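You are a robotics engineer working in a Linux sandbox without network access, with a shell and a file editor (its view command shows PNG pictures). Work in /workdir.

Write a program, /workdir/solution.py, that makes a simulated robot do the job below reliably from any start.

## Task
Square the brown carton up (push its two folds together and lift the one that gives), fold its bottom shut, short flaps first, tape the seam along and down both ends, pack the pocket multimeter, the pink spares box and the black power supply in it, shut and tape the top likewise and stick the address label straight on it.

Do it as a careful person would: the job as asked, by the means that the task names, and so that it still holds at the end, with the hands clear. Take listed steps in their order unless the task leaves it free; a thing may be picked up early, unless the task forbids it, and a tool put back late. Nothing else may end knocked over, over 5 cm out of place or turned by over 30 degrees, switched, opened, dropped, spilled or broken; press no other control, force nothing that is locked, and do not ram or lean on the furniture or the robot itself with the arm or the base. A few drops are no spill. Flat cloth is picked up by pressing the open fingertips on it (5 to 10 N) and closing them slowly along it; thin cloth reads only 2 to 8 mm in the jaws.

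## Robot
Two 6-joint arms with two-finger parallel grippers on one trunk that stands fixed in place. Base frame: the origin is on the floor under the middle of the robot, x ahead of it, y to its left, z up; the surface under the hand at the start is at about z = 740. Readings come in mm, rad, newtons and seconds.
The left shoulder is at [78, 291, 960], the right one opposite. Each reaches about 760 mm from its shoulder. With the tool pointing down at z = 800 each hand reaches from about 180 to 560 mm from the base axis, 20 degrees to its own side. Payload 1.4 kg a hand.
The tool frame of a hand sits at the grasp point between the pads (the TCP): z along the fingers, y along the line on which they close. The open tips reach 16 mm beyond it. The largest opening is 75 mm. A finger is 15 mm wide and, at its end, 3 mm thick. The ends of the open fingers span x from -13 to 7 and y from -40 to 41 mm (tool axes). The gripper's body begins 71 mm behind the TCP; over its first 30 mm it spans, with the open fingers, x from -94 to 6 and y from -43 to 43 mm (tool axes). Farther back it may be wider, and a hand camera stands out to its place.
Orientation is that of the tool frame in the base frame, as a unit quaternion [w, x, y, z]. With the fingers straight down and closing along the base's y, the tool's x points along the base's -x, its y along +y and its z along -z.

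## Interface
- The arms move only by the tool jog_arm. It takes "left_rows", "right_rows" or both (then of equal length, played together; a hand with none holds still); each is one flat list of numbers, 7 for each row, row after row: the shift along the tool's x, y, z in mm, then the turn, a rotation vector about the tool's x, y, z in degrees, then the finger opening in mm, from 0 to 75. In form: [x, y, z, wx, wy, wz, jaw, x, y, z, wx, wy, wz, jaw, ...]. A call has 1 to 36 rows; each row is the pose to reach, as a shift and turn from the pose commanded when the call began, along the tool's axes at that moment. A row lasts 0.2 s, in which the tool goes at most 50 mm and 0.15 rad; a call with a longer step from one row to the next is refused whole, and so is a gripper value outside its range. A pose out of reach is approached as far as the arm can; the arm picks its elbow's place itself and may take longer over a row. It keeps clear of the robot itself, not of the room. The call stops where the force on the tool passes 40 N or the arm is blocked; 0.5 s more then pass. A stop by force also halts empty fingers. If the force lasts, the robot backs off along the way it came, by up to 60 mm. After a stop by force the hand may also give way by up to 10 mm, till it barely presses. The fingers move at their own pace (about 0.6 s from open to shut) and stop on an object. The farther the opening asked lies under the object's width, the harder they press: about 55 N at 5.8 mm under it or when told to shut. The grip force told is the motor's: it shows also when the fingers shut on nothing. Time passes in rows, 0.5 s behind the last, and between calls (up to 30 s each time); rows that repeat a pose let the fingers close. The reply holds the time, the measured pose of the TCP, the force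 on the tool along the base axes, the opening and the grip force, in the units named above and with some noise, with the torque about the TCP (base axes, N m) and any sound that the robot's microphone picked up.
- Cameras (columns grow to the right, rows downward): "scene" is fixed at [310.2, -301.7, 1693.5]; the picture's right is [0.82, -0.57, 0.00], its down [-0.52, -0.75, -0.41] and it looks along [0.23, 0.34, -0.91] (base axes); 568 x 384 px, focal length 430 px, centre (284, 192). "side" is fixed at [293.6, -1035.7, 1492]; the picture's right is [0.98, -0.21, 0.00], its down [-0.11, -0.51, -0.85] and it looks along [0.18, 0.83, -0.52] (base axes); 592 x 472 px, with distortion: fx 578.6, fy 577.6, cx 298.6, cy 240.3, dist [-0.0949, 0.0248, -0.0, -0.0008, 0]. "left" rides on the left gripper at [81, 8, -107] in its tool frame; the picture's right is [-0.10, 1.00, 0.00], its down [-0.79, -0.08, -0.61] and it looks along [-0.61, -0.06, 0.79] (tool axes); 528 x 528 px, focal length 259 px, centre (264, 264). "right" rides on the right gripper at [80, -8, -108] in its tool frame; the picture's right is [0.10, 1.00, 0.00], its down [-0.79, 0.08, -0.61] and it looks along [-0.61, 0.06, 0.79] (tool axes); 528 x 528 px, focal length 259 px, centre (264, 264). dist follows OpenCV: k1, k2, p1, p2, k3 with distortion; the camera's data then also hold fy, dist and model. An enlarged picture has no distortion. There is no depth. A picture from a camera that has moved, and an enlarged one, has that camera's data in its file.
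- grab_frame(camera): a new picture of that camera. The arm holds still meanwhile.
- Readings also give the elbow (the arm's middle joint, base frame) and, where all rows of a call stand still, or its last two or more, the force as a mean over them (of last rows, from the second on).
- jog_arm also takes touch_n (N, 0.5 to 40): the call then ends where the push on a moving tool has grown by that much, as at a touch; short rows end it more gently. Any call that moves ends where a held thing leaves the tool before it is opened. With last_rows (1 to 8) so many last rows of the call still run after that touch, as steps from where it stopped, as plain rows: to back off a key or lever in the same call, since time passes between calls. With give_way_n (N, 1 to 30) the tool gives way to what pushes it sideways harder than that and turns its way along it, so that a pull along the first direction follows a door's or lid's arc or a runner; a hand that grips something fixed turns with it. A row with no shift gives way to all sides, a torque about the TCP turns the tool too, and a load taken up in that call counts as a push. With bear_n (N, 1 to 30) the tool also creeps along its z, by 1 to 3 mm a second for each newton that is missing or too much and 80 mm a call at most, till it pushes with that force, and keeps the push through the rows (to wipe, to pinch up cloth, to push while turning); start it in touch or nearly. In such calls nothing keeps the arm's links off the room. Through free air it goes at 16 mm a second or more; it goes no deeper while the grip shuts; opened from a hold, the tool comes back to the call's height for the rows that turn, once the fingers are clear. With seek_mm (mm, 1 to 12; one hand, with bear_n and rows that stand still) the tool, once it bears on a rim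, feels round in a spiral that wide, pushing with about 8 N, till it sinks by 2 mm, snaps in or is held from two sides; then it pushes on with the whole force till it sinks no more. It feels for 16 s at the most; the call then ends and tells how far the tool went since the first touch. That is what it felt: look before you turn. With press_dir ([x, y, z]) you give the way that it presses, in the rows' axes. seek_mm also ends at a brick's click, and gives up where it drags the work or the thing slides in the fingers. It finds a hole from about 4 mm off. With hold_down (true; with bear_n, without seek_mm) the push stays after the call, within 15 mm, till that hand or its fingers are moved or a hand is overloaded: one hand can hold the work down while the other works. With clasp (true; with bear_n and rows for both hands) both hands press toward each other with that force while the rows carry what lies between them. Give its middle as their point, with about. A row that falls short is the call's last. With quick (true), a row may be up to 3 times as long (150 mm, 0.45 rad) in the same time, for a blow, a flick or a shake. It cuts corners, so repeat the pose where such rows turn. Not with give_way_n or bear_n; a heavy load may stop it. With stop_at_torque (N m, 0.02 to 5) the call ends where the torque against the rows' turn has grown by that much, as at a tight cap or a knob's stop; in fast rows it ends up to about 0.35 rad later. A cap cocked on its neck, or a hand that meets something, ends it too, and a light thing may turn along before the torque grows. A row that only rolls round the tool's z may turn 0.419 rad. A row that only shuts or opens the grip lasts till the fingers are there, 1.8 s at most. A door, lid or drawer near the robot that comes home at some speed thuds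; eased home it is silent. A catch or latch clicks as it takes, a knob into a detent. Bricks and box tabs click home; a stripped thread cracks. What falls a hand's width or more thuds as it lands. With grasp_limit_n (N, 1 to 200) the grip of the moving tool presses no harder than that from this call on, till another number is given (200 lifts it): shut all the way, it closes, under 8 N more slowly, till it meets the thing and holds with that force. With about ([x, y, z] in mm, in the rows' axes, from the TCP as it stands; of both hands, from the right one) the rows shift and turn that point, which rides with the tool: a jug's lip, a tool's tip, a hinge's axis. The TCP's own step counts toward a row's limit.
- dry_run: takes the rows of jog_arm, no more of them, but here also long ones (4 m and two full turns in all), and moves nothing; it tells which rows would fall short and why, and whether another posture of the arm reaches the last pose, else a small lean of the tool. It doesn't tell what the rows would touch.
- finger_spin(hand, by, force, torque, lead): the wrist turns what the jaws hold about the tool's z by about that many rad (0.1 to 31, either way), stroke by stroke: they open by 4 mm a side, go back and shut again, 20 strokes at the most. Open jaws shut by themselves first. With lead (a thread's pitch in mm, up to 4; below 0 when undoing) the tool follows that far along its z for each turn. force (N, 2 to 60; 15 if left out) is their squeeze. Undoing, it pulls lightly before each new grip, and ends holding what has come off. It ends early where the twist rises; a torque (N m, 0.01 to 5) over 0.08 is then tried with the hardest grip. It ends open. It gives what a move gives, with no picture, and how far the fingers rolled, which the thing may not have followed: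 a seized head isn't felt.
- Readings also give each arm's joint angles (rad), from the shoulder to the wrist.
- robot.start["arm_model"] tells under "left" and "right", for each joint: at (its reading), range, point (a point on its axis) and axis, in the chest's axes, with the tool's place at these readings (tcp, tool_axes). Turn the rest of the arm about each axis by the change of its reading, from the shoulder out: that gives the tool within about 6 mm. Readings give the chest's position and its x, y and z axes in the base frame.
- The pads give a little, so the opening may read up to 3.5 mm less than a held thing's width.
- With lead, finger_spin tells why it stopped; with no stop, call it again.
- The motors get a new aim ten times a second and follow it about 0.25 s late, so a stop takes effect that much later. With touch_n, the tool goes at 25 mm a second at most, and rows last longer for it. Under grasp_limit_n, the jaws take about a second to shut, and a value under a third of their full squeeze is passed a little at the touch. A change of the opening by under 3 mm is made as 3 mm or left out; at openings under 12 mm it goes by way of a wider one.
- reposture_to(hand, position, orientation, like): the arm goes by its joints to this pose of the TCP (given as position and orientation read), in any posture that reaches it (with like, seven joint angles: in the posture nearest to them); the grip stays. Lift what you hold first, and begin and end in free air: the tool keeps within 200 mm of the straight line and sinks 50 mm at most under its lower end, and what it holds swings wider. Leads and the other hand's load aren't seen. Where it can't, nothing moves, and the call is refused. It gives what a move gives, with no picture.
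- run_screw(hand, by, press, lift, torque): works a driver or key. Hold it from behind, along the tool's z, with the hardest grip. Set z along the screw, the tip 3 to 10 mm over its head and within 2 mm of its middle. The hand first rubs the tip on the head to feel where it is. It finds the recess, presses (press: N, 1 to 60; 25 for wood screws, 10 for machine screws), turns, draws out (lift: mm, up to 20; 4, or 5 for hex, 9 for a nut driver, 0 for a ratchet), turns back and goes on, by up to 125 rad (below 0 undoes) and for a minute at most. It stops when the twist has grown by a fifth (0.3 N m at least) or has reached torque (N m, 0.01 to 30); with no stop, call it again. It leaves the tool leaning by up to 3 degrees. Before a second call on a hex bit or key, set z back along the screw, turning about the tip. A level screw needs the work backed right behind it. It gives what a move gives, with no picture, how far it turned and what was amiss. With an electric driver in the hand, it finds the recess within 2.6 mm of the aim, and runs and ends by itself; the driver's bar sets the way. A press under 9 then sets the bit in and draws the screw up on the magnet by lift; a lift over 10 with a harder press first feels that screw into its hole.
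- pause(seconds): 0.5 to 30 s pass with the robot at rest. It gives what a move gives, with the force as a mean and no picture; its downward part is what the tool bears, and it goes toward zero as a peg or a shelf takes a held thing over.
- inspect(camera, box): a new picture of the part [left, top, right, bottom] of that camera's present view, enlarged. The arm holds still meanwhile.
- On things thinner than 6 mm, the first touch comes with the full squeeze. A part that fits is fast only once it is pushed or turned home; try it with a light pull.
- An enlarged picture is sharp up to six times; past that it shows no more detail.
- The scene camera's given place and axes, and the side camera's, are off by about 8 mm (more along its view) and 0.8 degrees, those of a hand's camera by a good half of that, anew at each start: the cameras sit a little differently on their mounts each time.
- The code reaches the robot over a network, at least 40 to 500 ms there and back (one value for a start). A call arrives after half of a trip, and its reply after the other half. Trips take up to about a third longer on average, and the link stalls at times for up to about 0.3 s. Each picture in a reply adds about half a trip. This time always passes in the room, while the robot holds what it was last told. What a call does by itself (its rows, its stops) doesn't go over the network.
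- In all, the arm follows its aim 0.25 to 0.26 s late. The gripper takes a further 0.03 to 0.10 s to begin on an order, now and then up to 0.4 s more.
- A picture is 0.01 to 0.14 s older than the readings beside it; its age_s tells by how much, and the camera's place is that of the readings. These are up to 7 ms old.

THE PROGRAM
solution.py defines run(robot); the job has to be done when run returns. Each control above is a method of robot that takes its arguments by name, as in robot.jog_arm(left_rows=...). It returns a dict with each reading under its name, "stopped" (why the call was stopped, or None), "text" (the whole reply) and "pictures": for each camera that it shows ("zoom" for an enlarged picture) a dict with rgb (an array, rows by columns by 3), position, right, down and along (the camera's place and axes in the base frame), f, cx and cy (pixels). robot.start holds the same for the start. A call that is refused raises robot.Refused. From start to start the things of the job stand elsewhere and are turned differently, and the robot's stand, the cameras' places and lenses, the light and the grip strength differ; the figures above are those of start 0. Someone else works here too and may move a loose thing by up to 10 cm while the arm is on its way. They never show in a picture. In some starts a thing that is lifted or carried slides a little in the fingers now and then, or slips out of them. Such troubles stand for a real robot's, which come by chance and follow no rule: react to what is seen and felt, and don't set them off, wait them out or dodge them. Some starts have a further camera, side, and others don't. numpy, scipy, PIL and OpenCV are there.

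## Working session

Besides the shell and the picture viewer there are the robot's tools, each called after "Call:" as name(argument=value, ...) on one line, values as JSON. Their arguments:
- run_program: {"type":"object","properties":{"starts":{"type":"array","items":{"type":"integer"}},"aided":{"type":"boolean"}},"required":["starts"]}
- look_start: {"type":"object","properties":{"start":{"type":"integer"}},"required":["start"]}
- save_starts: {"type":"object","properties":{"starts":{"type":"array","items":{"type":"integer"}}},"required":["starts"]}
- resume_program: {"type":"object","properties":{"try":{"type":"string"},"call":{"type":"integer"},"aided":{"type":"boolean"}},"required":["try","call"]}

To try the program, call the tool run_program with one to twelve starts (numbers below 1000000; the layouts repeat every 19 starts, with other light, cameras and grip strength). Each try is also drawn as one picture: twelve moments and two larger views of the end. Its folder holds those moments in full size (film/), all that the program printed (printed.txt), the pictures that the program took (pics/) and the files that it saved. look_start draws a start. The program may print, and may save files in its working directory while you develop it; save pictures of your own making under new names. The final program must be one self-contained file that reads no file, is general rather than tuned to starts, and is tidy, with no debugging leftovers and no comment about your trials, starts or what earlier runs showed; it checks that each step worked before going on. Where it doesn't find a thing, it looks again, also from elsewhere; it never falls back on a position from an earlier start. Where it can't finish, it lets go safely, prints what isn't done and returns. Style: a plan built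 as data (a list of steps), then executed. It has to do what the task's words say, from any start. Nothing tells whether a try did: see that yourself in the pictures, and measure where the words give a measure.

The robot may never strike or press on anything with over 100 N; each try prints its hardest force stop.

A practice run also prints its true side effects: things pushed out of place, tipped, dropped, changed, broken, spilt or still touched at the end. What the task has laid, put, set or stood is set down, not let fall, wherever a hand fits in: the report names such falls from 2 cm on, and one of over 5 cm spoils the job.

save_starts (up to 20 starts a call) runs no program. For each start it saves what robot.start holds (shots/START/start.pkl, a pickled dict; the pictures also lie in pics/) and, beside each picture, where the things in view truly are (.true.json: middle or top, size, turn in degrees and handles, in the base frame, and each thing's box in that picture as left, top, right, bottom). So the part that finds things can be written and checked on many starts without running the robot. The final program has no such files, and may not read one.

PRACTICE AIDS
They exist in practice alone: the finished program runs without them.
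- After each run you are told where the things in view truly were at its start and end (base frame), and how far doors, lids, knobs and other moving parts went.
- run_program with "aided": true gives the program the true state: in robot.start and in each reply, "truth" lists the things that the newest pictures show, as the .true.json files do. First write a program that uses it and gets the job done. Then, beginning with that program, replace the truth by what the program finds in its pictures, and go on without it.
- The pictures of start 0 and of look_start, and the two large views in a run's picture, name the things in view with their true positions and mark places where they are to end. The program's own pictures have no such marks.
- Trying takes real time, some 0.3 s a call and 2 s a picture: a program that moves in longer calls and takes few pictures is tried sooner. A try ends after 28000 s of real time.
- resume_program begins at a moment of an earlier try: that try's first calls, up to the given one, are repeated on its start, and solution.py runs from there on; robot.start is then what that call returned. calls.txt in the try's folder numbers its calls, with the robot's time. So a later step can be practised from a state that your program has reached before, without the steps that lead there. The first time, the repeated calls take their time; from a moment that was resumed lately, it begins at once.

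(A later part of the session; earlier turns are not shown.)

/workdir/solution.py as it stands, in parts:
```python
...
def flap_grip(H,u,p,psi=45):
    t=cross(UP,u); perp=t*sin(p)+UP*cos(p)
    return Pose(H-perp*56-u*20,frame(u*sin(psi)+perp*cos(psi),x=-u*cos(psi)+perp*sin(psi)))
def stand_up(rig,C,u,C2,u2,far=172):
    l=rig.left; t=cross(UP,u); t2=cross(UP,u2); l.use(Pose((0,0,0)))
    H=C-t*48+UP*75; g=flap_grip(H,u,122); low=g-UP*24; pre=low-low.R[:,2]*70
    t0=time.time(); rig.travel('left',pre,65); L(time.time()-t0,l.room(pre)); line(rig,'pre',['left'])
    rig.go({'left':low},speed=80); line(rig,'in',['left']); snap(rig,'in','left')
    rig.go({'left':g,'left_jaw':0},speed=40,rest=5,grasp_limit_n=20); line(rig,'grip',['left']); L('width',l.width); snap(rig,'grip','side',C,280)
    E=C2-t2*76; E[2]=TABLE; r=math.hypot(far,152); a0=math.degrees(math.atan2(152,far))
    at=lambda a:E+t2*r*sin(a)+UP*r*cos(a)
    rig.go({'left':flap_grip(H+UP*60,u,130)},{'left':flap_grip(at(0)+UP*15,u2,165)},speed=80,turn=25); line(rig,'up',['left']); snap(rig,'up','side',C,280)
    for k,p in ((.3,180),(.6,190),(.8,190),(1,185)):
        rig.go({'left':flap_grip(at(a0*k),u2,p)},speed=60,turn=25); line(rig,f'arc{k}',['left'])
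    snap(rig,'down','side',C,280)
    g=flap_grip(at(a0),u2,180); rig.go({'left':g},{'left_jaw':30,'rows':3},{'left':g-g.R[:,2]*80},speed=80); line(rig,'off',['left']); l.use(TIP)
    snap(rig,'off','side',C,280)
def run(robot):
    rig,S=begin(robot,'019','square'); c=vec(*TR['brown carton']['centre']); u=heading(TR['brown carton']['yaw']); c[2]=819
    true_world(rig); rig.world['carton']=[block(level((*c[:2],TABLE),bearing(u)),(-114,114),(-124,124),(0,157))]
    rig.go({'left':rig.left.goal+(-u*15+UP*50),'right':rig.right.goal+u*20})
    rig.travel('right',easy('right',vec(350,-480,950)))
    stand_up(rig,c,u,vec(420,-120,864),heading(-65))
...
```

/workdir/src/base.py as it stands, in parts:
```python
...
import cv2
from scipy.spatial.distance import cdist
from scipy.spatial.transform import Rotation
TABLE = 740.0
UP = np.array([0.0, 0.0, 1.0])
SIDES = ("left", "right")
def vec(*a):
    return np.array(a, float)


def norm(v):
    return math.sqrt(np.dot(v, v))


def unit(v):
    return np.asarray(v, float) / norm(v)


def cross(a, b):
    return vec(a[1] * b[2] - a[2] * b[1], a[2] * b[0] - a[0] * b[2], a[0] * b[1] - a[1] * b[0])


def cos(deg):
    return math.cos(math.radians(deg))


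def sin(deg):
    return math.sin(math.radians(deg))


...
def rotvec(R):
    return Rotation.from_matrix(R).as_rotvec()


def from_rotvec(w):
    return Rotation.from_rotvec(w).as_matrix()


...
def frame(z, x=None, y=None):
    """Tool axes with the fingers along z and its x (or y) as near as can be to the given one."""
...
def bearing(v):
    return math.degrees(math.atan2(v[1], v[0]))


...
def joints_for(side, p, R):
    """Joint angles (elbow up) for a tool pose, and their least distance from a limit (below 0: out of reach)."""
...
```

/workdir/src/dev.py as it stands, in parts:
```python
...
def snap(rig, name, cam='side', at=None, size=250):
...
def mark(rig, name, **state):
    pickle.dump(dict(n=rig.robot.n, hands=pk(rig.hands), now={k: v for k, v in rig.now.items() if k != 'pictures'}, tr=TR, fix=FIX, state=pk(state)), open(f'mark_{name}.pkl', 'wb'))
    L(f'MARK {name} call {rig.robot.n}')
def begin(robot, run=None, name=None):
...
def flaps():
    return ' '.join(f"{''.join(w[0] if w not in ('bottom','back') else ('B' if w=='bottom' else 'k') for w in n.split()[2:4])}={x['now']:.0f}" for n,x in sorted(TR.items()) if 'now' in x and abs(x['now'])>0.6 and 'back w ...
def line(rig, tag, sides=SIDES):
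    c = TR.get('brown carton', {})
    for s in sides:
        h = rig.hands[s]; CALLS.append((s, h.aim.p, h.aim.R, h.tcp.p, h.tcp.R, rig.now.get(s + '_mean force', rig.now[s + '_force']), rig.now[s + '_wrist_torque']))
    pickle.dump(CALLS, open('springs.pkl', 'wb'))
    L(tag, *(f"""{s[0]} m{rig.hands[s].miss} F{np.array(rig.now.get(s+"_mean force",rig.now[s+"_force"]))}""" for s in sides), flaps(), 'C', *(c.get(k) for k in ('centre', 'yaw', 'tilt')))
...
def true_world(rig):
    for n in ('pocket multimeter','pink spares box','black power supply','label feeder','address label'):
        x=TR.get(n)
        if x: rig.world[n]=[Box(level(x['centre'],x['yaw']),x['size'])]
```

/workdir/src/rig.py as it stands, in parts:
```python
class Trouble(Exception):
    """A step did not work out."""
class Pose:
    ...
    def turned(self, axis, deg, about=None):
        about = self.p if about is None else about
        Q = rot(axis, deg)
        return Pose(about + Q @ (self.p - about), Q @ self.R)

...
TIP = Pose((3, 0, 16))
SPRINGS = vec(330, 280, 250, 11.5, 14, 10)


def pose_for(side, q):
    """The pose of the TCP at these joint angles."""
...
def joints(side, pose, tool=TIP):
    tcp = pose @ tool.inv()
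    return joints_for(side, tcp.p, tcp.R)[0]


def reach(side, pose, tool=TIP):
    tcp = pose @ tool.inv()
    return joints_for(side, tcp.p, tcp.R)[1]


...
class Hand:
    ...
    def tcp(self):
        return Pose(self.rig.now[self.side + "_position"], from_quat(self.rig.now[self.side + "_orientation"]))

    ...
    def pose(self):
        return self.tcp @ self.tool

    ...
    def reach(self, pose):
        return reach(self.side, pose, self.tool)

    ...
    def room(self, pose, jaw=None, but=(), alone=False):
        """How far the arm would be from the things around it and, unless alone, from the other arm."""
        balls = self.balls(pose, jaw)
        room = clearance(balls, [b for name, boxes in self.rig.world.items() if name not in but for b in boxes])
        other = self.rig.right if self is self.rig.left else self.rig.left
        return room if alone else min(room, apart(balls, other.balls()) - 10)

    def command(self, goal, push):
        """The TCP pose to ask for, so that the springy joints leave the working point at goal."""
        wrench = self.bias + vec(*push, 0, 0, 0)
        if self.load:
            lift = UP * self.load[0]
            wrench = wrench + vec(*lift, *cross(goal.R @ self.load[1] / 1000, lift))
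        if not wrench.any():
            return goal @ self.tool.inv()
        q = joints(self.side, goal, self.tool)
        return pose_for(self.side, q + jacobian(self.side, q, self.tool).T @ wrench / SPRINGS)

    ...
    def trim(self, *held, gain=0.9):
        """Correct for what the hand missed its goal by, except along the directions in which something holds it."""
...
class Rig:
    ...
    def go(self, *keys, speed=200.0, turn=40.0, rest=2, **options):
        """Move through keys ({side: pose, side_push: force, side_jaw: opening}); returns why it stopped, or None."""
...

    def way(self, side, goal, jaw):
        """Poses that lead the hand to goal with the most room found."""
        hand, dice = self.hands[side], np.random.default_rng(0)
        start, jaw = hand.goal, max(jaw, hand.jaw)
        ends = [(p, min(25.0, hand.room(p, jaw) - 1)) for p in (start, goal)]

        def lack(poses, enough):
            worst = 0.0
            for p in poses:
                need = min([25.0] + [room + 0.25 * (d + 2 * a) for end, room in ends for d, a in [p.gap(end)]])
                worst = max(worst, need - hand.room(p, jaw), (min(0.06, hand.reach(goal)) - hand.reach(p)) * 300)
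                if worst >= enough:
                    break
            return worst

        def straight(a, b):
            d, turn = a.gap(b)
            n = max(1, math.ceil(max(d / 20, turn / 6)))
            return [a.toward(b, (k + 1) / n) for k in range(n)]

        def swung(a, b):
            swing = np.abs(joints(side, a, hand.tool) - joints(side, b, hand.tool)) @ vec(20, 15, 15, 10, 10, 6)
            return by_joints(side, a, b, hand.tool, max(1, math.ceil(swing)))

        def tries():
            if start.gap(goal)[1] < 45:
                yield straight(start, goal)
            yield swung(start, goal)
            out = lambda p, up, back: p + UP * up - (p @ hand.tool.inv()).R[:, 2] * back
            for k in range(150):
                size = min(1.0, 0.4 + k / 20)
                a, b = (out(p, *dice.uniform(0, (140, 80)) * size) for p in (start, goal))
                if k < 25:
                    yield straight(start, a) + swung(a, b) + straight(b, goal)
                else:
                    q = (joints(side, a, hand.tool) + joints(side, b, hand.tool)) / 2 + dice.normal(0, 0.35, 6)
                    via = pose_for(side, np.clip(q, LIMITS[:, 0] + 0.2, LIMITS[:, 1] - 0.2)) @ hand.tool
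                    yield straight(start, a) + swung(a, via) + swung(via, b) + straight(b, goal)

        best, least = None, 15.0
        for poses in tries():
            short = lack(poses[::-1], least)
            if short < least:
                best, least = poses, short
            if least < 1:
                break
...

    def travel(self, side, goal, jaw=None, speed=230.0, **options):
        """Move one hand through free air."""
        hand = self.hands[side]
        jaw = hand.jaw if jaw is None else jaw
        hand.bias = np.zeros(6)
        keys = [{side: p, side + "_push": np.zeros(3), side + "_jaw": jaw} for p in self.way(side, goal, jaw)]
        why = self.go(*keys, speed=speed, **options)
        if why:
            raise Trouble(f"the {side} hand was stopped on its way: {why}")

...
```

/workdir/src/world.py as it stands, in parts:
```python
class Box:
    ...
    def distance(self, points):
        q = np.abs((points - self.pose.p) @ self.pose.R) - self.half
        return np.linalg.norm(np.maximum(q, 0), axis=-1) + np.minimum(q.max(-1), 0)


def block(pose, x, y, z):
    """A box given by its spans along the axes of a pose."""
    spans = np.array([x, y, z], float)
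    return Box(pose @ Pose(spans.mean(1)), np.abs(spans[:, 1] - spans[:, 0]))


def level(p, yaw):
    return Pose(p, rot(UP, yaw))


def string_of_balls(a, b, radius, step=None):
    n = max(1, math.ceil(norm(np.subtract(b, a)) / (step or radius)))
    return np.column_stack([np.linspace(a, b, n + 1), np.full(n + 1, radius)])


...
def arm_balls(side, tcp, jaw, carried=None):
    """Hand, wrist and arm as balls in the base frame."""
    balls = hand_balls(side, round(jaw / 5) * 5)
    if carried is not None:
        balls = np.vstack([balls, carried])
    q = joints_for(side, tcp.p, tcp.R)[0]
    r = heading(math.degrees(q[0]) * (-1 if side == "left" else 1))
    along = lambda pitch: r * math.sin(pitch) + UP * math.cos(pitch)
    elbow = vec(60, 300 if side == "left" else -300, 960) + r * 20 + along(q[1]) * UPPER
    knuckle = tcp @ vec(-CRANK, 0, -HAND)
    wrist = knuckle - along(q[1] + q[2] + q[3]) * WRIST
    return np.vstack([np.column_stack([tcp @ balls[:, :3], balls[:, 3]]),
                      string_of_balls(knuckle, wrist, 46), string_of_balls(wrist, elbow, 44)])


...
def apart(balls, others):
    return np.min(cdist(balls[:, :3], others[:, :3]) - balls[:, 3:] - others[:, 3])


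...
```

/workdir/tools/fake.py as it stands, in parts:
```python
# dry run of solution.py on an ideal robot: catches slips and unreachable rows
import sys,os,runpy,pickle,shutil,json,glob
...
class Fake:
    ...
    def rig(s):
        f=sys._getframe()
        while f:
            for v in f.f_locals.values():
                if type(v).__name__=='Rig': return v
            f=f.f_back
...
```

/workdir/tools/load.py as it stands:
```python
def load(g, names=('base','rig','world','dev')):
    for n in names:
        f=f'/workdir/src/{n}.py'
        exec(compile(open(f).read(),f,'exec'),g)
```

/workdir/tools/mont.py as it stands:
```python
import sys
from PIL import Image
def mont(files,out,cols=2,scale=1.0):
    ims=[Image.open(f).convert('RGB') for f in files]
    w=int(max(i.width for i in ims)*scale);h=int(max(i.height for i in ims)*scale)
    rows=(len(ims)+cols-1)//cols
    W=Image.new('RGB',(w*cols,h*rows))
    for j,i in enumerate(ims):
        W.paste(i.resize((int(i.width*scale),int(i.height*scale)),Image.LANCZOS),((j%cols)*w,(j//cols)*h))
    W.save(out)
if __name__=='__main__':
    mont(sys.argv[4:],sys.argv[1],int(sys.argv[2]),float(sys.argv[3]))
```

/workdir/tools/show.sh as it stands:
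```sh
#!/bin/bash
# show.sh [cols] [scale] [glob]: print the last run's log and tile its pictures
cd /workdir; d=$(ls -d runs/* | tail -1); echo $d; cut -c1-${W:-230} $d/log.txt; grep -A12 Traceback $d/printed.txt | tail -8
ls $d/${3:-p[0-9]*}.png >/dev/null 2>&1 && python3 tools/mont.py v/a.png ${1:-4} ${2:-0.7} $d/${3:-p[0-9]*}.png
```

Call:
resume_program(try="019_start10", call=37, aided=true)

```text
start 10: the program ran to its end; ended at 114 s after 18 calls; force stops 0; side effects: none; picture: runs/029_start10/film.png
truly, at the start (base frame, mm): brown carton middle [430.0, -145.0, 742.0], turned -79.0 degrees; pocket multimeter middle [382.0, 202.0, 754.0], turned -12.0 degrees; brown carton inside top [389.0, -154.0, 818.0], turned -79.0 degrees; pink spares box middle [331.0, 70.0, 754.0], turned -5.0 degrees; black power supply middle [424.0, 75.0, 755.0], turned 140.0 degrees; address label middle [557.0, 225.0, 815.0], turned -106.0 degrees; brown carton left bottom flap middle [343.0, -127.0, 748.0], turned to 0.0 degrees (shut 90.0, open 0.0); brown carton front bottom flap middle [346.0, -162.0, 742.0], turned to 0.0 degrees (shut 90.0, open 0.0); brown carton left wall middle [423.0, -111.0, 748.0], turned to 2.0 degrees (shut 90.0, open 0.0); brown carton left top flap middle [504.0, -95.0, 748.0], turned to 0.0 degrees (shut 90.0, open 0.0); brown carton front top flap middle [515.0, -129.0, 742.0], turned to 0.0 degrees (shut 90.0, open 0.0); brown carton back bottom flap middle [374.0, -309.0, 751.0], turned to 0.0 degrees (shut 90.0, open 0.0); brown carton back wall middle [459.0, -293.0, 751.0], turned to 178.0 degrees (shut 90.0, open 0.0); label feeder middle [582.0, 218.0, 777.0], turned -106.0 degrees; brown carton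 right bottom flap middle [385.0, -343.0, 744.0], turned to -0.0 degrees (shut 90.0, open 0.0); brown carton right wall middle [466.0, -327.0, 744.0], turned to 2.0 degrees (shut 90.0, open 0.0)
truly, at the end (base frame, mm): brown carton middle [402.0, -127.0, 742.0], turned -91.0 degrees; pocket multimeter middle [382.0, 202.0, 754.0], turned -12.0 degrees; pink spares box middle [331.0, 70.0, 754.0], turned -5.0 degrees; black power supply middle [425.0, 77.0, 755.0], turned 140.0 degrees; address label middle [557.0, 225.0, 815.0], turned -106.0 degrees; brown carton back top flap middle [489.0, -132.0, 895.0], turned to 0.1 degrees (shut 90.0, open 0.0); brown carton back wall middle [402.0, -130.0, 895.0], turned to 91.4 degrees (shut 90.0, open 0.0); brown carton left top flap middle [487.0, -19.0, 819.0], turned to -0.0 degrees (shut 90.0, open 0.0); brown carton back bottom flap middle [316.0, -128.0, 896.0], turned to -0.8 degrees (shut 90.0, open 0.0); brown carton left bottom flap middle [322.0, -15.0, 819.0], turned to -0.0 degrees (shut 90.0, open 0.0); blue tape gun middle [481.0, -481.0, 769.0], turned 35.0 degrees; brown carton right bottom flap middle [317.0, -238.0, 818.0], turned to -0.0 degrees (shut 90.0, open 0.0); brown carton right wall middle [400.0, -240.0, 819.0], turned to 88.6 degrees (shut 90.0, open 0.0); brown carton front top flap middle [489.0, -129.0, 742.0], turned to 0.4 degrees (shut 90.0, open 0.0); brown carton right top flap middle [482.0, -242.0, 818.0], turned to -0.0 degrees (shut 90.0, open 0.0); brown carton front bottom flap middle [316.0, -125.0, 743.0], turned to 1.3 degrees (shut 90.0, open 0.0)
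truly, parts that move: brown carton left bottom flap turns from 90 (shut) to 0 (open) degrees: 0 at the start, 0 to 0 on the way, -0 at the end; brown carton front bottom flap turns from 90 (shut) to 0 (open) degrees: 0 at the start, 0 to 1.3 on the way, 1.3 at the end; brown carton left wall turns from 90 (shut) to 0 (open) degrees: 2 at the start, 2 to 89.8 on the way, 89.8 at the end; brown carton left top flap turns from 90 (shut) to 0 (open) degrees: 0 at the start, 0 to 0 on the way, -0 at the end; brown carton front top flap turns from 90 (shut) to 0 (open) degrees: 0 at the start, 0 to 0.4 on the way, 0.4 at the end; brown carton back bottom flap turns from 90 (shut) to 0 (open) degrees: 0 at the start, -0.9 to 0 on the way, -0.8 at the end; brown carton back wall turns from 90 (shut) to 0 (open) degrees: 178 at the start, 90.2 to 178 on the way, 91.4 at the end; brown carton right bottom flap turns from 90 (shut) to 0 (open) degrees: -0 at the start, -0 to -0 on the way, -0 at the end
```

```bash
cd /workdir && tools/show.sh 3 0.7
```

```text
runs/029_start10
12.559950113296509 17.3913157873518
pre l m[0.3 1.5 0.9] F[-0.4  0.1  1.4] lw=90 C [403.0, -128.0, 742.0] -92.0 0
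in l m[-0.7  1.3 -0.8] F[-0.9  1.7  1.1] lw=90 C [403.0, -128.0, 742.0] -92.0 0
grip l m[-0.4  1.2 -1.8] F[-0.4  0.5 -0.8] kB=-1 lw=90 C [403.0, -127.0, 747.0] -92.0 3
width 38.5
up l m[-0.   0.4  1. ] F[-1.9  3.2 -1.5] kB=-1 fB=1 lw=90 C [402.0, -127.0, 742.0] -91.0 0
arc0.3 l m[0.9 1.1 1.1] F[-3.4  3.2 -2. ] kB=-1 fB=1 lw=90 C [402.0, -127.0, 742.0] -91.0 0
arc0.6 l m[0.8 1.5 1.2] F[-4.2  3.  -2. ] kB=-1 fB=1 lw=90 C [402.0, -127.0, 742.0] -91.0 0
arc0.8 l m[0.3 1.1 1.8] F[-3.   1.9 -0.9] kB=-1 fB=1 lw=90 C [402.0, -127.0, 742.0] -91.0 0
arc1 l m[-1.2  0.4  1.5] F[ 1.3 -0.9  1.1] kB=-1 fB=1 lw=90 C [402.0, -127.0, 742.0] -91.0 0
off l m[ 1.   0.2 -0.3] F[ 2.3 -1.6  0.7] kB=-1 fB=1 lw=90 C [402.0, -127.0, 742.0] -91.0 0
MARK stood call 55
```

View /workdir/v/a.png

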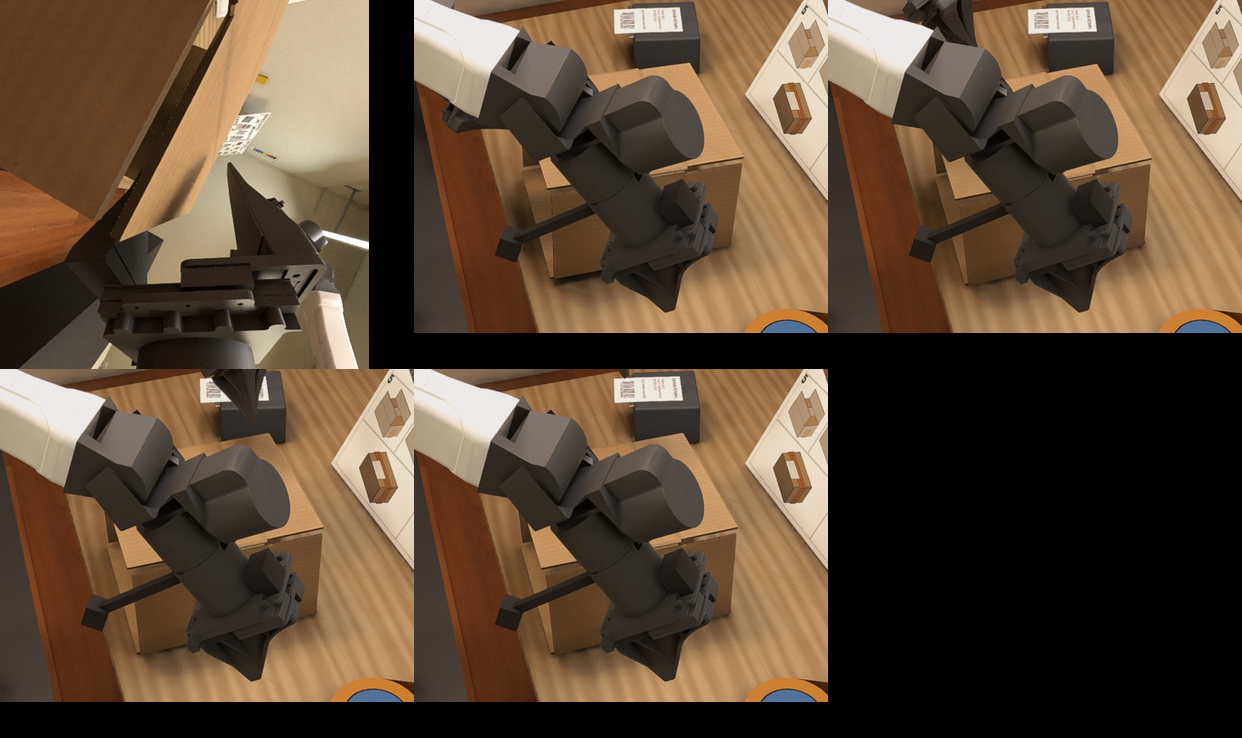

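```bash
cd /workdir && python3 - <<'EOF'
s=open('solution.py').read()
a=s.index("def stand_up"); b=s.index("def run")
s=s[:a]+'''def stand_up(rig,C,u,C2,u2,far=172):
    l=rig.left; t=cross(UP,u); t2=cross(UP,u2); l.use(Pose((0,0,0)))
    H=C-t*48+UP*76; E=H+t*far-UP*152
    def entry(p): g=flap_grip(H,u,90); return g.turned(-u,p-90)
    for p in range(90,130,5):
        g=entry(p); pre=g-g.R[:,2]*70; L(p,l.room(pre,45),l.reach(pre),l.reach(g))
        if l.room(pre,45)>15: break
    rig.travel('left',pre,45)
    rig.go({'left':g},speed=80); line(rig,'in',['left']); snap(rig,'in','left')
    g=flap_grip(H,u,90).turned(-u,p-90,E)
    rig.go({'left':g,'left_jaw':0},speed=50,rest=5,grasp_limit_n=20); line(rig,'grip',['left']); L('width',l.width); snap(rig,'grip','scene',C,280)
    H2=C2+t2*76; H2[2]=TABLE+far
    rig.go({'left':flap_grip(vec(*(H+H2)[:2]/2,TABLE+math.hypot(far,152)+12),unit(u+u2),138)},speed=80,turn=25); line(rig,'up',['left']); snap(rig,'up','scene',C,280)
    rig.go({'left':flap_grip(H2+UP*45,u2,165)},{'left':flap_grip(H2+UP*15,u2,180)},speed=80,turn=25); line(rig,'over',['left']); L('width',l.width)
    rig.go({'left':flap_grip(H2-UP*2,u2,180)},speed=30); line(rig,'down',['left'])
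    snap(rig,'down','scene',C,280)
    g=flap_grip(H2,u2,180); rig.go({'left':g},{'left_jaw':30,'rows':3},{'left':g-g.R[:,2]*80},speed=80); line(rig,'off',['left']); l.use(TIP)
    snap(rig,'off','scene',C,280)
'''+s[b:]
open('solution.py','w').write(s)
EOF
python3 tools/fake.py; head -5 /tmp/fake/log.txt
```

```text
fake ok
90 -36.0 -0.3361952324964059 -0.10585958640087378
95 -32.29587097482556 -0.1580891351145821 0.026819068816946734
100 -19.15214826698832 0.03263051961995145 0.16490567901986974
105 -7.648484436126427 0.22782285846671013 0.30514196934573046
110 5.0228254541367505 0.3768431791946325 0.44438128542038235
```

Call:
resume_program(try="019_start10", call=37, aided=true)

```text
start 10: the program ran to its end; ended at 113 s after 16 calls; force stops 0; side effects: none; picture: runs/030_start10/film.png
truly, at the start (base frame, mm): brown carton middle [430.0, -145.0, 742.0], turned -79.0 degrees; pocket multimeter middle [382.0, 202.0, 754.0], turned -12.0 degrees; brown carton inside top [389.0, -154.0, 818.0], turned -79.0 degrees; pink spares box middle [331.0, 70.0, 754.0], turned -5.0 degrees; black power supply middle [424.0, 75.0, 755.0], turned 140.0 degrees; address label middle [557.0, 225.0, 815.0], turned -106.0 degrees; brown carton left bottom flap middle [343.0, -127.0, 748.0], turned to 0.0 degrees (shut 90.0, open 0.0); brown carton front bottom flap middle [346.0, -162.0, 742.0], turned to 0.0 degrees (shut 90.0, open 0.0); brown carton left wall middle [423.0, -111.0, 748.0], turned to 2.0 degrees (shut 90.0, open 0.0); brown carton left top flap middle [504.0, -95.0, 748.0], turned to 0.0 degrees (shut 90.0, open 0.0); brown carton front top flap middle [515.0, -129.0, 742.0], turned to 0.0 degrees (shut 90.0, open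 0.0); brown carton back bottom flap middle [374.0, -309.0, 751.0], turned to 0.0 degrees (shut 90.0, open 0.0); brown carton back wall middle [459.0, -293.0, 751.0], turned to 178.0 degrees (shut 90.0, open 0.0); label feeder middle [582.0, 218.0, 777.0], turned -106.0 degrees; brown carton right bottom flap middle [385.0, -343.0, 744.0], turned to -0.0 degrees (shut 90.0, open 0.0); brown carton right wall middle [466.0, -327.0, 744.0], turned to 2.0 degrees (shut 90.0, open 0.0)
truly, at the end (base frame, mm): brown carton middle [347.0, -141.0, 864.0], turned -67.0 degrees; pocket multimeter middle [382.0, 202.0, 754.0], turned -12.0 degrees; brown carton inside top [418.0, -110.0, 906.0], turned -67.0 degrees; pink spares box middle [331.0, 70.0, 754.0], turned -5.0 degrees; black power supply middle [425.0, 77.0, 755.0], turned 140.0 degrees; address label middle [557.0, 225.0, 815.0], turned -106.0 degrees; brown carton back bottom flap middle [491.0, -87.0, 950.0], turned to 1.2 degrees (shut 90.0, open 0.0); brown carton left bottom flap middle [375.0, -11.0, 946.0], turned to -0.0 degrees (shut 90.0, open 0.0); brown carton back wall middle [492.0, -87.0, 864.0], turned to 93.2 degrees (shut 90.0, open 0.0); brown carton left wall middle [375.0, -11.0, 864.0], turned to 86.8 degrees (shut 90.0, open 0.0); brown carton front bottom flap middle [348.0, -141.0, 950.0], turned to 0.1 degrees (shut 90.0, open 0.0); brown carton right bottom flap middle [464.0, -217.0, 946.0], turned to -0.0 degrees (shut 90.0, open 0.0); brown carton left top flap middle [375.0, -11.0, 782.0], turned to -0.0 degrees (shut 90.0, open 0.0); brown carton right wall middle [464.0, -217.0, 864.0], turned to 86.8 degrees (shut 90.0, open 0.0); brown carton back top flap middle [492.0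, -87.0, 778.0], turned to 0.0 degrees (shut 90.0, open 0.0); blue tape gun middle [481.0, -481.0, 769.0], turned 35.0 degrees
truly, parts that move: brown carton left bottom flap turns from 90 (shut) to 0 (open) degrees: 0 at the start, 0 to 0 on the way, -0 at the end; brown carton front bottom flap turns from 90 (shut) to 0 (open) degrees: 0 at the start, 0 to 0.1 on the way, 0.1 at the end; brown carton left wall turns from 90 (shut) to 0 (open) degrees: 2 at the start, 2 to 89.8 on the way, 86.8 at the end; brown carton left top flap turns from 90 (shut) to 0 (open) degrees: 0 at the start, 0 to 0 on the way, -0 at the end; brown carton front top flap turns from 90 (shut) to 0 (open) degrees: 0 at the start, 0 to 1.1 on the way, 1.1 at the end; brown carton back bottom flap turns from 90 (shut) to 0 (open) degrees: 0 at the start, -1.8 to 1.2 on the way, 1.2 at the end; brown carton back wall turns from 90 (shut) to 0 (open) degrees: 178 at the start, 90.2 to 178 on the way, 93.2 at the end; brown carton right bottom flap turns from 90 (shut) to 0 (open) degrees: -0 at the start, -0 to -0 on the way, -0 at the end
```

```bash
cd /workdir && tools/show.sh 3 0.7
```

```text
runs/030_start10
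90 -36.0 -0.3361952324964059 -0.10585958640087378
95 -32.29587097482556 -0.1580891351145821 0.026819068816946734
100 -19.15214826698832 0.03263051961995145 0.16490567901986974
105 -7.648484436126427 0.22782285846671013 0.30514196934573046
110 5.0228254541367505 0.3768431791946325 0.44438128542038235
115 16.702972497081248 0.40442931558384343 0.5799613436462072
in l m[-0.4  0.1  0.2] F[-0.9  1.8  1.4] lw=90 C [403.0, -128.0, 742.0] -92.0 0
grip l m[-0.6  0.9 -1.7] F[-0.2  0.  -0.9] kB=-2 ft=1 lw=90 C [414.0, -121.0, 790.0] -94.0 22
width 3.0
up l m[-1.9  2.5 -3.2] F[-2.1  2.9 -1.8] kB=-2 ft=1 lw=87 C [338.0, -112.0, 836.0] -81.0 46
over l m[-0.4  2.8 -1.4] F[-4.5  3.3 -2.7] kB=-2 ft=1 lw=87 C [351.0, -140.0, 872.0] -66.0 87
width 3.0
down l m[-0.1  2.4 -0.8] F[ 3.6 -2.   2.4] kB=1 ft=1 lw=87 C [348.0, -141.0, 864.0] -67.0 90
off l m[ 0.5  0.5 -0.8] F[ 3.6 -2.4  1.7] kB=1 ft=1 lw=87 C [347.0, -141.0, 864.0] -67.0 90
MARK stood call 53
```

View /workdir/v/a.png

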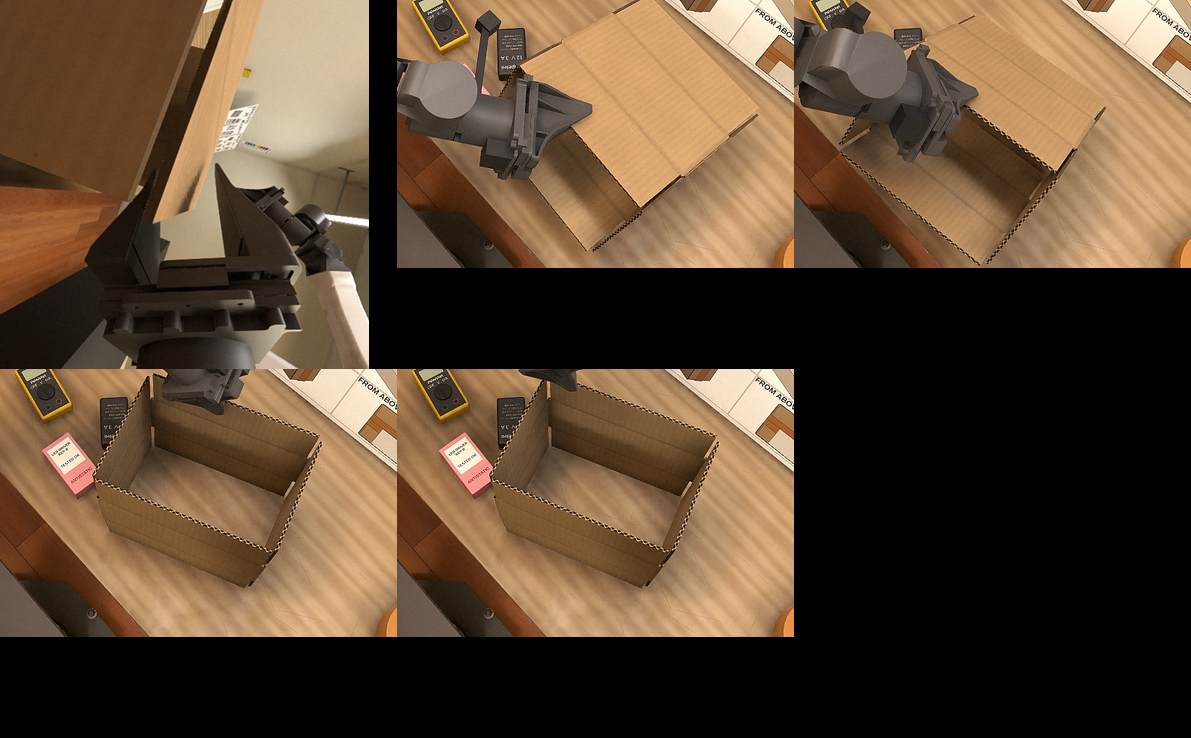

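```bash
cd /workdir
cat > solution.py <<'EOF'
import sys; sys.path.insert(0,'/workdir/tools')
from load import load; load(globals())
def stood():
    a,b=(vec(*TR[f'brown carton {s} wall']['centre']) for s in SIDES); c=(a+b)/2
    return level((c[0],c[1],TABLE),bearing(b-a)),c[2]+48-TABLE
def leaning(K,side,lean):
    n=K.R[:,0]*(1 if side=='left' else -1)
    return frame(n*sin(lean)-UP*cos(lean),x=-n)
def on_flap(hinge,n,a,r,off):
    return hinge+(n*sin(a)+UP*cos(a))*r+(UP*sin(a)-n*cos(a))*off
def fold(rig,K,h):
    u,t=K.R[:,0],K.R[:,1]; sg={'left':1,'right':-1}
    rig.world['carton']=[block(K,(-114,114),(-79,79),(0,h+76))]
    P=lambda a,off=7.5:{s:Pose(on_flap(K@vec(-110*sg[s],0,h-3.5),u*sg[s],a,56,off),leaning(K,s,33)) for s in SIDES}
    for s in SIDES: rig.travel(s,P(0,45)[s],0); L(s,[round(rig.hands[s].reach(P(a)[s]),2) for a in (0,90,135)])
    line(rig,'by')
    for h_ in rig.hands.values(): h_.trim()
    rig.go(P(0,16),*[P(a) for a in (15,30,45)],speed=60); line(rig,'45')
    rig.go(*[P(a) for a in (60,75,90,105,120)],speed=60); line(rig,'120')
    rig.go(P(138),speed=40); line(rig,'138'); snap(rig,'short','scene',K.p+UP*h,250)
    rig.go(*[P(a,12) for a in (120,100,80)],{s:P(60,12)[s]+UP*50 for s in SIDES},speed=80); line(rig,'off')
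    mark(rig,'short')
    rig.world['carton']=[block(K,(-114,114),(-79,79),(0,h+15))]+[block(K,(-114,114),(s*72,s*79),(0,h+76)) for s in (1,-1)]
    Q=lambda a,off=6:{s:Pose(on_flap(K@vec(-30*sg[s],75*sg[s],h),-t*sg[s],a,52,off),leaning(K,s,48)) for s in SIDES}
    for s in SIDES: rig.travel(s,Q(0,45)[s],0); L(s,[round(rig.hands[s].reach(Q(a)[s]),2) for a in (0,90)])
    line(rig,'by')
    for h_ in rig.hands.values(): h_.trim()
    rig.go(Q(0,16),*[Q(a) for a in (15,30,45)],speed=60); line(rig,'45')
    rig.go(*[Q(a) for a in (60,75,90,95)],speed=60); line(rig,'95'); snap(rig,'long','scene',K.p+UP*h,250)
    rig.go(*[Q(a,10) for a in (80,60,40)],{s:Q(35,25)[s]+UP*40 for s in SIDES},speed=80); line(rig,'off'); snap(rig,'off','side',K.p+UP*h,250)
def run(robot):
    rig,S=begin(robot,'030','stood'); true_world(rig)
    K,h=stood(); L(K.p,h)
    fold(rig,K,h)
    mark(rig,'folded')
EOF
python3 tools/fake.py; grep -E "^(left|right)" /tmp/fake/log.txt
```

```text
LOW ROOM right call 3 row 35 -0.34 [ 481.9 -292.1  982.6] [  -4.2   48.1   36.   107.2   63.  -108.4] [192, 270, 15]
LOW ROOM right call 4 row 6 -0.45 [ 483.4 -262.   979.6] [  -1.5   53.1   28.4  113.8   60.4 -118.9] [192, 270, 15]
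LOW ROOM right call 5 row 0 -0.39 [ 479.6 -253.1  979.6] [  -0.4   50.    34.2  110.5   60.1 -117.7] [192, 18, 34]
LOW ROOM right call 6 row 0 -0.06 [ 449.9 -184.4  963.3] [   9.1   36.7   60.8   91.6   58.1 -106.9] [192, 19, 34]
LOW ROOM right call 8 row 10 -0.3 [ 448.7 -181.7 1011.9] [   9.5   40.2   43.5  105.2   58.1 -106.4] [192, 21, 34]
left [np.float64(0.76), np.float64(0.87), np.float64(1.04)]
right [np.float64(-0.28), np.float64(0.11), np.float64(0.21)]
left [np.float64(1.0), np.float64(1.2)]Traceback (most recent call last):
  File "/workdir/tools/fake.py", line 36, in <module>
    g['run'](Fake()); print('fake ok')
    ~~~~~~~~^^^^^^^^
  File "/workdir/solution.py", line 34, in run
    fold(rig,K,h)
    ~~~~^^^^^^^^^
  File "/workdir/solution.py", line 25, in fold
    for s in SIDES: rig.travel(s,Q(0,45)[s],0); L(s,[round(rig.hands[s].reach(Q(a)[s]),2) for a in (0,90)])
                    ~~~~~~~~~~^^^^^^^^^^^^^^^^
  File "/workdir/src/rig.py", line 269, in travel
    keys = [{side: p, side + "_push": np.zeros(3), side + "_jaw": jaw} for p in self.way(side, goal, jaw)]
                                                                                ~~~~~~~~^^^^^^^^^^^^^^^^^
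  File "/workdir/src/rig.py", line 261, in way
    raise Trouble(f"no free way for the {side} hand")
<run_path>.Trouble: no free way for the right hand
```

```bash
cd /workdir && python3 - <<'EOF'
s=open('/workdir/src/base.py').read()
s=s.replace("from scipy.spatial.distance","from scipy.optimize import least_squares\nfrom scipy.spatial.distance")
open('/workdir/src/base.py','w').write(s)
s=open('/workdir/src/rig.py').read()
s=s.replace('''    def command(self, goal, push):''','''    def ease(self, pose, jaw=None, axes=np.eye(3), near=None, **things):
        """Turn a pose about its working point no more than it takes to be in reach and clear of things."""
        boxes = [b for group in {**self.rig.world, **things}.values() for b in group]
        turned = lambda w: Pose(pose.p, pose.R @ from_rotvec(w @ axes))

        def lacks(w):
            balls = self.balls(turned(w), jaw)
            need = np.minimum(0.16 * np.linalg.norm(balls[:, :3] - pose.p, axis=1) - 4, 15) + balls[:, 3]
            room = np.min([b.distance(balls[:, :3]) for b in boxes], axis=0)
            return np.concatenate([w * 8, [100 * max(0.0, 0.17 - self.reach(turned(w)))], np.maximum(need - room, 0)])

        first = np.zeros(len(axes)) if near is None else axes @ rotvec(pose.R.T @ near.R)
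        return turned(least_squares(lacks, first, diff_step=None, x_scale=0.1, max_nfev=25, ftol=1e-3).x)

    def command(self, goal, push):''')
s=s.replace("diff_step=None, ","")
open('/workdir/src/rig.py','w').write(s)
s=open('/workdir/src/world.py').read()
s=s.replace("    q = joints_for(side, tcp.p, tcp.R)[0]\n","    q = joints_for(side, tcp.p, tcp.R)[0]\n")
s=s.replace('''def string_of_balls(a, b, radius, step=None):
    n = max(1, math.ceil(norm(np.subtract(b, a)) / (step or radius)))
''','''def string_of_balls(a, b, radius, step=None, n=None):
    n = n or max(1, math.ceil(norm(np.subtract(b, a)) / (step or radius)))
''').replace("string_of_balls(knuckle, wrist, 46), string_of_balls(wrist, elbow, 44)","string_of_balls(knuckle, wrist, 46, n=2), string_of_balls(wrist, elbow, 44, n=6)")
s+='''
LONG, WIDE, HIGH, FLAP, CARD = 220.0, 150.0, 96.0, 76.0, 3.5


class Carton:
    """The carton on end. Its pose lies on the table under its middle, x to the right; rim is the height of the upper creases."""
    PLACES = {"left": (-1, 0), "right": (1, 0), "near": (0, -1), "far": (0, 1)}

    def __init__(self, pose, rim, **folded):
        self.pose, self.rim = pose, rim
        self.folded = {**dict.fromkeys(self.PLACES, 0.0), **folded}

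    def bent(self, **folded):
        return Carton(self.pose, self.rim, **{**self.folded, **folded})

    def at(self, x=0.0, y=0.0, z=0.0):
        return self.pose @ vec(x, y, self.rim + z)

    def flap(self, name, angle=None):
        """A flap's pose: in the middle of its crease, y outward from its face, z toward its free edge."""
        x, y = self.PLACES[name]
        out = self.pose.R @ vec(x, y, 0)
        upright = Pose(self.at(x * LONG / 2, y * WIDE / 2, -CARD * abs(x)), frame(UP, y=out))
        return upright.turned(cross(out, UP), self.folded[name] if angle is None else angle)

    def boxes(self):
        parts = []
        for name, (x, _) in self.PLACES.items():
            half = (WIDE if x else LONG) / 2
            parts += [block(self.flap(name), (-half + 3, half - 3), (0, CARD), (0, FLAP)),
                      block(self.flap(name, 0), (-half, half), (0, CARD), (-self.rim, 0))]
        return parts
'''
open('/workdir/src/world.py','w').write(s)
EOF
cat > solution.py <<'EOF'
import sys; sys.path.insert(0,'/workdir/tools')
from load import load; load(globals())
def stood():
    a,b=(vec(*TR[f'brown carton {s} wall']['centre']) for s in SIDES); c=(a+b)/2
    return Carton(level((c[0],c[1],TABLE),bearing(b-a)),c[2]+48-TABLE)
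def fold_pair(rig,box,flaps,angles,lean,shift,r):
    def track(side,stages):
        hand,name=rig.hands[side],flaps[side]; n=box.pose.R[:,0]*(1 if side=='left' else -1); out=[]
        for a,off in stages:
            want=Pose(box.flap(name,a)@vec(0,CARD+off,r)-n*shift,frame(n*sin(lean)-UP*cos(lean),x=-n))
            out.append(hand.ease(want,0,near=out[-1] if out else None,carton=box.bent(**dict.fromkeys(flaps.values(),a)).boxes()))
            L('  ',side,a,np.degrees(rotvec(want.R.T@out[-1].R)),round(hand.reach(out[-1]),2))
        return out
    stages=[(0,40),(0,12)]+[(a,4) for a in angles]
    T={s:track(s,stages) for s in SIDES}; keys=[{s:T[s][i] for s in SIDES} for i in range(len(stages))]
    rig.world['carton']=box.boxes()
    for s in SIDES: rig.travel(s,T[s][0],0)
    L('apart',[round(apart(rig.left.balls(k['left']),rig.right.balls(k['right']))) for k in keys])
    line(rig,'by')
    for h in rig.hands.values(): h.trim()
    rig.go(*keys[1:5],speed=60); line(rig,'half')
    rig.go(*keys[5:],speed=50); line(rig,'down'); snap(rig,'down','scene',box.at(),250)
    rig.go(*keys[-2:2:-1],speed=80); line(rig,'off')
    box.folded.update(dict.fromkeys(flaps.values(),min(135,angles[-1])-45)); rig.world['carton']=box.boxes()
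def run(robot):
    rig,S=begin(robot,'030','stood'); true_world(rig)
    box=stood(); L(box.pose.p,box.rim)
    fold_pair(rig,box,{'left':'left','right':'right'},(10,25,45,65,85,105,122,138),33,0,56)
    mark(rig,'short',box=box)
    fold_pair(rig,box,{'left':'far','right':'near'},(10,25,45,65,82,95),48,30,52)
    snap(rig,'off','side',box.at(),250)
    mark(rig,'folded',box=box)
EOF
time python3 tools/fake.py; grep -E "^(   left|   right|apart)" /tmp/fake/log.txt
```

```text
   left 0 [0. 0. 0.] 0.78
   left 0 [0. 0. 0.] 0.77
   left 10 [0. 0. 0.] 0.75
   left 25 [0. 0. 0.] 0.75
   left 45 [0. 0. 0.] 0.76
   left 65 [0. 0. 0.] 0.8
   left 85 [0. 0. 0.] 0.85
   left 105 [0. 0. 0.] 0.92
   left 122 [0. 0. 0.] 0.99
   left 138 [0. 0. 0.] 1.05
   right 0 [13.9  7.2  0.7] 0.17
   right 0 [13.3  3.1  0.3] 0.17
   right 10 [11.5  3.9 -0.7] 0.17
   right 25 [10.7  1.8 -0.5] 0.17
   right 45 [ 8.   2.3 -0.5] 0.17
   right 65 [ 5.3  1.4 -0.3] 0.17
   right 85 [ 2.6  0.7 -0.2] 0.17
   right 105 [ 0.2  0.1 -0. ] 0.17
   right 122 [0. 0. 0.] 0.21
   right 138 [0. 0. 0.] 0.2
apart [219, 172, 136, 112, 76, 52, 39, 38, 48, 65]
   left 0 [0. 0. 0.] 0.85
   left 0 [ 2.7 -0.   0.2] 0.93
   left 10 [ 4.2  5.5 -1.1] 0.72
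   left 25 [0. 0. 0.] 1.05
   left 45 [0. 0. 0.] 1.11
   left 65 [0. 0. 0.] 1.17
   left 82 [0. 0. 0.] 1.2
   left 95 [0. 0. 0.] 1.21
   right 0 [8.2 4.7 0.5] 0.17
   right 0 [ 8.   3.4 -0.1] 0.17
   right 10 [ 8.   3.1 -0.2] 0.17
   right 25 [ 7.8  2.8 -0.2] 0.17
   right 45 [ 6.9  2.4 -0.2] 0.17
   right 65 [ 5.7  2.  -0.2] 0.17
   right 82 [ 4.3  1.6 -0.2] 0.17
   right 95 [3.  1.5 0.6] 0.17Traceback (most recent call last):
  File "/workdir/tools/fake.py", line 36, in <module>
    g['run'](Fake()); print('fake ok')
    ~~~~~~~~^^^^^^^^
  File "/workdir/solution.py", line 30, in run
    fold_pair(rig,box,{'left':'far','right':'near'},(10,25,45,65,82,95),48,30,52)
    ~~~~~~~~~^^^^^^^^^^^^^^^^^^^^^^^^^^^^^^^^^^^^^^^^^^^^^^^^^^^^^^^^^^^^^^^^^^^^
  File "/workdir/solution.py", line 17, in fold_pair
    for s in SIDES: rig.travel(s,T[s][0],0)
                    ~~~~~~~~~~^^^^^^^^^^^^^
  File "/workdir/src/rig.py", line 283, in travel
    keys = [{side: p, side + "_push": np.zeros(3), side + "_jaw": jaw} for p in self.way(side, goal, jaw)]
                                                                                ~~~~~~~~^^^^^^^^^^^^^^^^^
  File "/workdir/src/rig.py", line 275, in way
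    raise Trouble(f"no free way for the {side} hand")
<run_path>.Trouble: no free way for the right hand

real	0m2.628s
user	0m2.631s
sys	0m0.107s
```

```bash
cd /workdir && python3 - <<'EOF'
s=open('/workdir/src/rig.py').read()
a=s.index("    def way(self"); b=s.index("    def travel(self")
s=s[:a]+'''    def way(self, side, goal, jaw):
        """Poses that lead the hand to goal through free air: trees grown in the joints from both ends, then straightened."""
        hand, dice = self.hands[side], np.random.default_rng(0)
        jaw = max(jaw, hand.jaw)
        ends = [joints(side, p, hand.tool) for p in (hand.goal, goal)]
        rooms = [hand.room(p, jaw) - 2 for p in (hand.goal, goal)]
        pose = lambda q: pose_for(side, q) @ hand.tool
        length = lambda a, b: np.linalg.norm((a - b) * SWEEP, axis=-1)
        steps = lambda a, b: np.linspace(a, b, 2 + int(length(a, b) / 18))[1:]

        def free(q):
            return hand.room(pose(q), jaw) >= min([22.0] + [r + 0.08 * length(q, e) for r, e in zip(rooms, ends)])

        def grow(tree, to):
            route = min(tree, key=lambda route: length(route[-1], to))
            for q in itertools.takewhile(free, steps(route[-1], to)):
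                route = route + [q]
                tree.append(route)
            return route

        trees = [[[q]] for q in ends]
        routes = [grow(trees[0], ends[1]), [ends[1]]]
        for k in itertools.count():
            if length(routes[0][-1], routes[1][-1]) < 1e-6:
                break
            if k > 1500:
                raise Trouble(f"no free way for the {side} hand")
            q = ends[0] + (ends[1] - ends[0]) * dice.uniform() + dice.normal(0, 0.25 + min(k, 300) / 600, 6)
            routes[k % 2] = grow(trees[k % 2], np.clip(q, LIMITS[:, 0] + 0.25, LIMITS[:, 1] - 0.15))
            routes[1 - k % 2] = grow(trees[1 - k % 2], routes[k % 2][-1])
        route = routes[0] + routes[1][-2::-1]
        for _ in range(40 if k else 0):
            i, j = sorted(dice.integers(0, len(route), 2))
            if j > i + 2 and all(free(q) for q in steps(route[i], route[j])):
                route[i + 1:j + 1] = list(steps(route[i], route[j]))
        return [pose(q) for q in route[2:-1:2]] + [goal]

'''+s[b:]
s=s.replace("SPRINGS = vec(330, 280, 250, 11.5, 14, 10)\n","SPRINGS = vec(330, 280, 250, 11.5, 14, 10)\nSWEEP = vec(500, 500, 400, 260, 200, 120)\n")
open('/workdir/src/rig.py','w').write(s)
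EOF
time python3 tools/fake.py; grep -E "^(apart)" /tmp/fake/log.txt; sed -i "s/^            L('  ',side.*$//" solution.py
```

```text
fake ok
apart [219, 172, 136, 112, 76, 52, 39, 38, 48, 65]
apart [161, 122, 92, 79, 67, 61, 56, 55]
real	0m1.971s
user	0m2.064s
sys	0m0.054s
```

Call:
resume_program(try="030_start10", call=53, aided=true)

```text
start 10: the program ran to its end; ended at 148 s after 13 calls; force stops 0; side effects: ship carton back bottom is still touched; ship carton front bottom is still touched; picture: runs/031_start10/film.png
truly, at the start (base frame, mm): brown carton middle [430.0, -145.0, 742.0], turned -79.0 degrees; pocket multimeter middle [382.0, 202.0, 754.0], turned -12.0 degrees; brown carton inside top [389.0, -154.0, 818.0], turned -79.0 degrees; pink spares box middle [331.0, 70.0, 754.0], turned -5.0 degrees; black power supply middle [424.0, 75.0, 755.0], turned 140.0 degrees; address label middle [557.0, 225.0, 815.0], turned -106.0 degrees; brown carton left bottom flap middle [343.0, -127.0, 748.0], turned to 0.0 degrees (shut 90.0, open 0.0); brown carton front bottom flap middle [346.0, -162.0, 742.0], turned to 0.0 degrees (shut 90.0, open 0.0); brown carton left wall middle [423.0, -111.0, 748.0], turned to 2.0 degrees (shut 90.0, open 0.0); brown carton left top flap middle [504.0, -95.0, 748.0], turned to 0.0 degrees (shut 90.0, open 0.0); brown carton front top flap middle [515.0, -129.0, 742.0], turned to 0.0 degrees (shut 90.0, open 0.0); brown carton back bottom flap middle [374.0, -309.0, 751.0], turned to 0.0 degrees (shut 90.0, open 0.0); brown carton back wall middle [459.0, -293.0, 751.0], turned to 178.0 degrees (shut 90.0, open 0.0); label feeder middle [582.0, 218.0, 777.0], turned -106.0 degrees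; brown carton right bottom flap middle [385.0, -343.0, 744.0], turned to -0.0 degrees (shut 90.0, open 0.0); brown carton right wall middle [466.0, -327.0, 744.0], turned to 2.0 degrees (shut 90.0, open 0.0)
truly, at the end (base frame, mm): brown carton middle [366.0, -168.0, 864.0], turned -49.0 degrees; pocket multimeter middle [382.0, 202.0, 754.0], turned -12.0 degrees; brown carton inside top [423.0, -117.0, 906.0], turned -49.0 degrees; pink spares box middle [331.0, 70.0, 754.0], turned -5.0 degrees; black power supply middle [425.0, 77.0, 755.0], turned 140.0 degrees; brown carton front bottom flap middle [368.0, -166.0, 950.0], turned to 4.5 degrees (shut 90.0, open 0.0); brown carton back bottom flap middle [478.0, -69.0, 950.0], turned to 6.0 degrees (shut 90.0, open 0.0); brown carton left bottom flap middle [373.0, -59.0, 924.0], turned to 66.3 degrees (shut 90.0, open 0.0); brown carton back wall middle [481.0, -67.0, 864.0], turned to 90.1 degrees (shut 90.0, open 0.0); brown carton right bottom flap middle [475.0, -176.0, 925.0], turned to 63.7 degrees (shut 90.0, open 0.0); brown carton left wall middle [350.0, -33.0, 864.0], turned to 90.0 degrees (shut 90.0, open 0.0); brown carton right wall middle [497.0, -201.0, 864.0], turned to 90.0 degrees (shut 90.0, open 0.0); brown carton front top flap middle [365.0, -168.0, 778.0], turned to -0.5 degrees (shut 90.0, open 0.0); brown carton back top flap middle [479.0, -69.0, 778.0], turned to 4.0 degrees (shut 90.0, open 0.0); brown carton right top flap middle [497.0, -202.0, 782.0], turned to -0.0 degrees (shut 90.0, open 0.0); brown carton left top flap middle [350.0, -33.0, 782.0], turned to -0.0 degrees (shut 90.0, open 0.0)
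truly, parts that move: brown carton left bottom flap turns from 90 (shut) to 0 (open) degrees: 0 at the start, 0 to 124.9 on the way, 66.3 at the end; brown carton front bottom flap turns from 90 (shut) to 0 (open) degrees: 0 at the start, -1.5 to 6.4 on the way, 4.5 at the end; brown carton left wall turns from 90 (shut) to 0 (open) degrees: 2 at the start, 2 to 91.2 on the way, 90 at the end; brown carton left top flap turns from 90 (shut) to 0 (open) degrees: 0 at the start, 0 to 0 on the way, -0 at the end; brown carton front top flap turns from 90 (shut) to 0 (open) degrees: 0 at the start, -6.5 to 1.4 on the way, -0.5 at the end; brown carton back bottom flap turns from 90 (shut) to 0 (open) degrees: 0 at the start, -1.8 to 6.1 on the way, 6 at the end; brown carton back wall turns from 90 (shut) to 0 (open) degrees: 178 at the start, 88.8 to 178 on the way, 90.1 at the end; brown carton right bottom flap turns from 90 (shut) to 0 (open) degrees: -0 at the start, -0 to 119.7 on the way, 63.7 at the end
```

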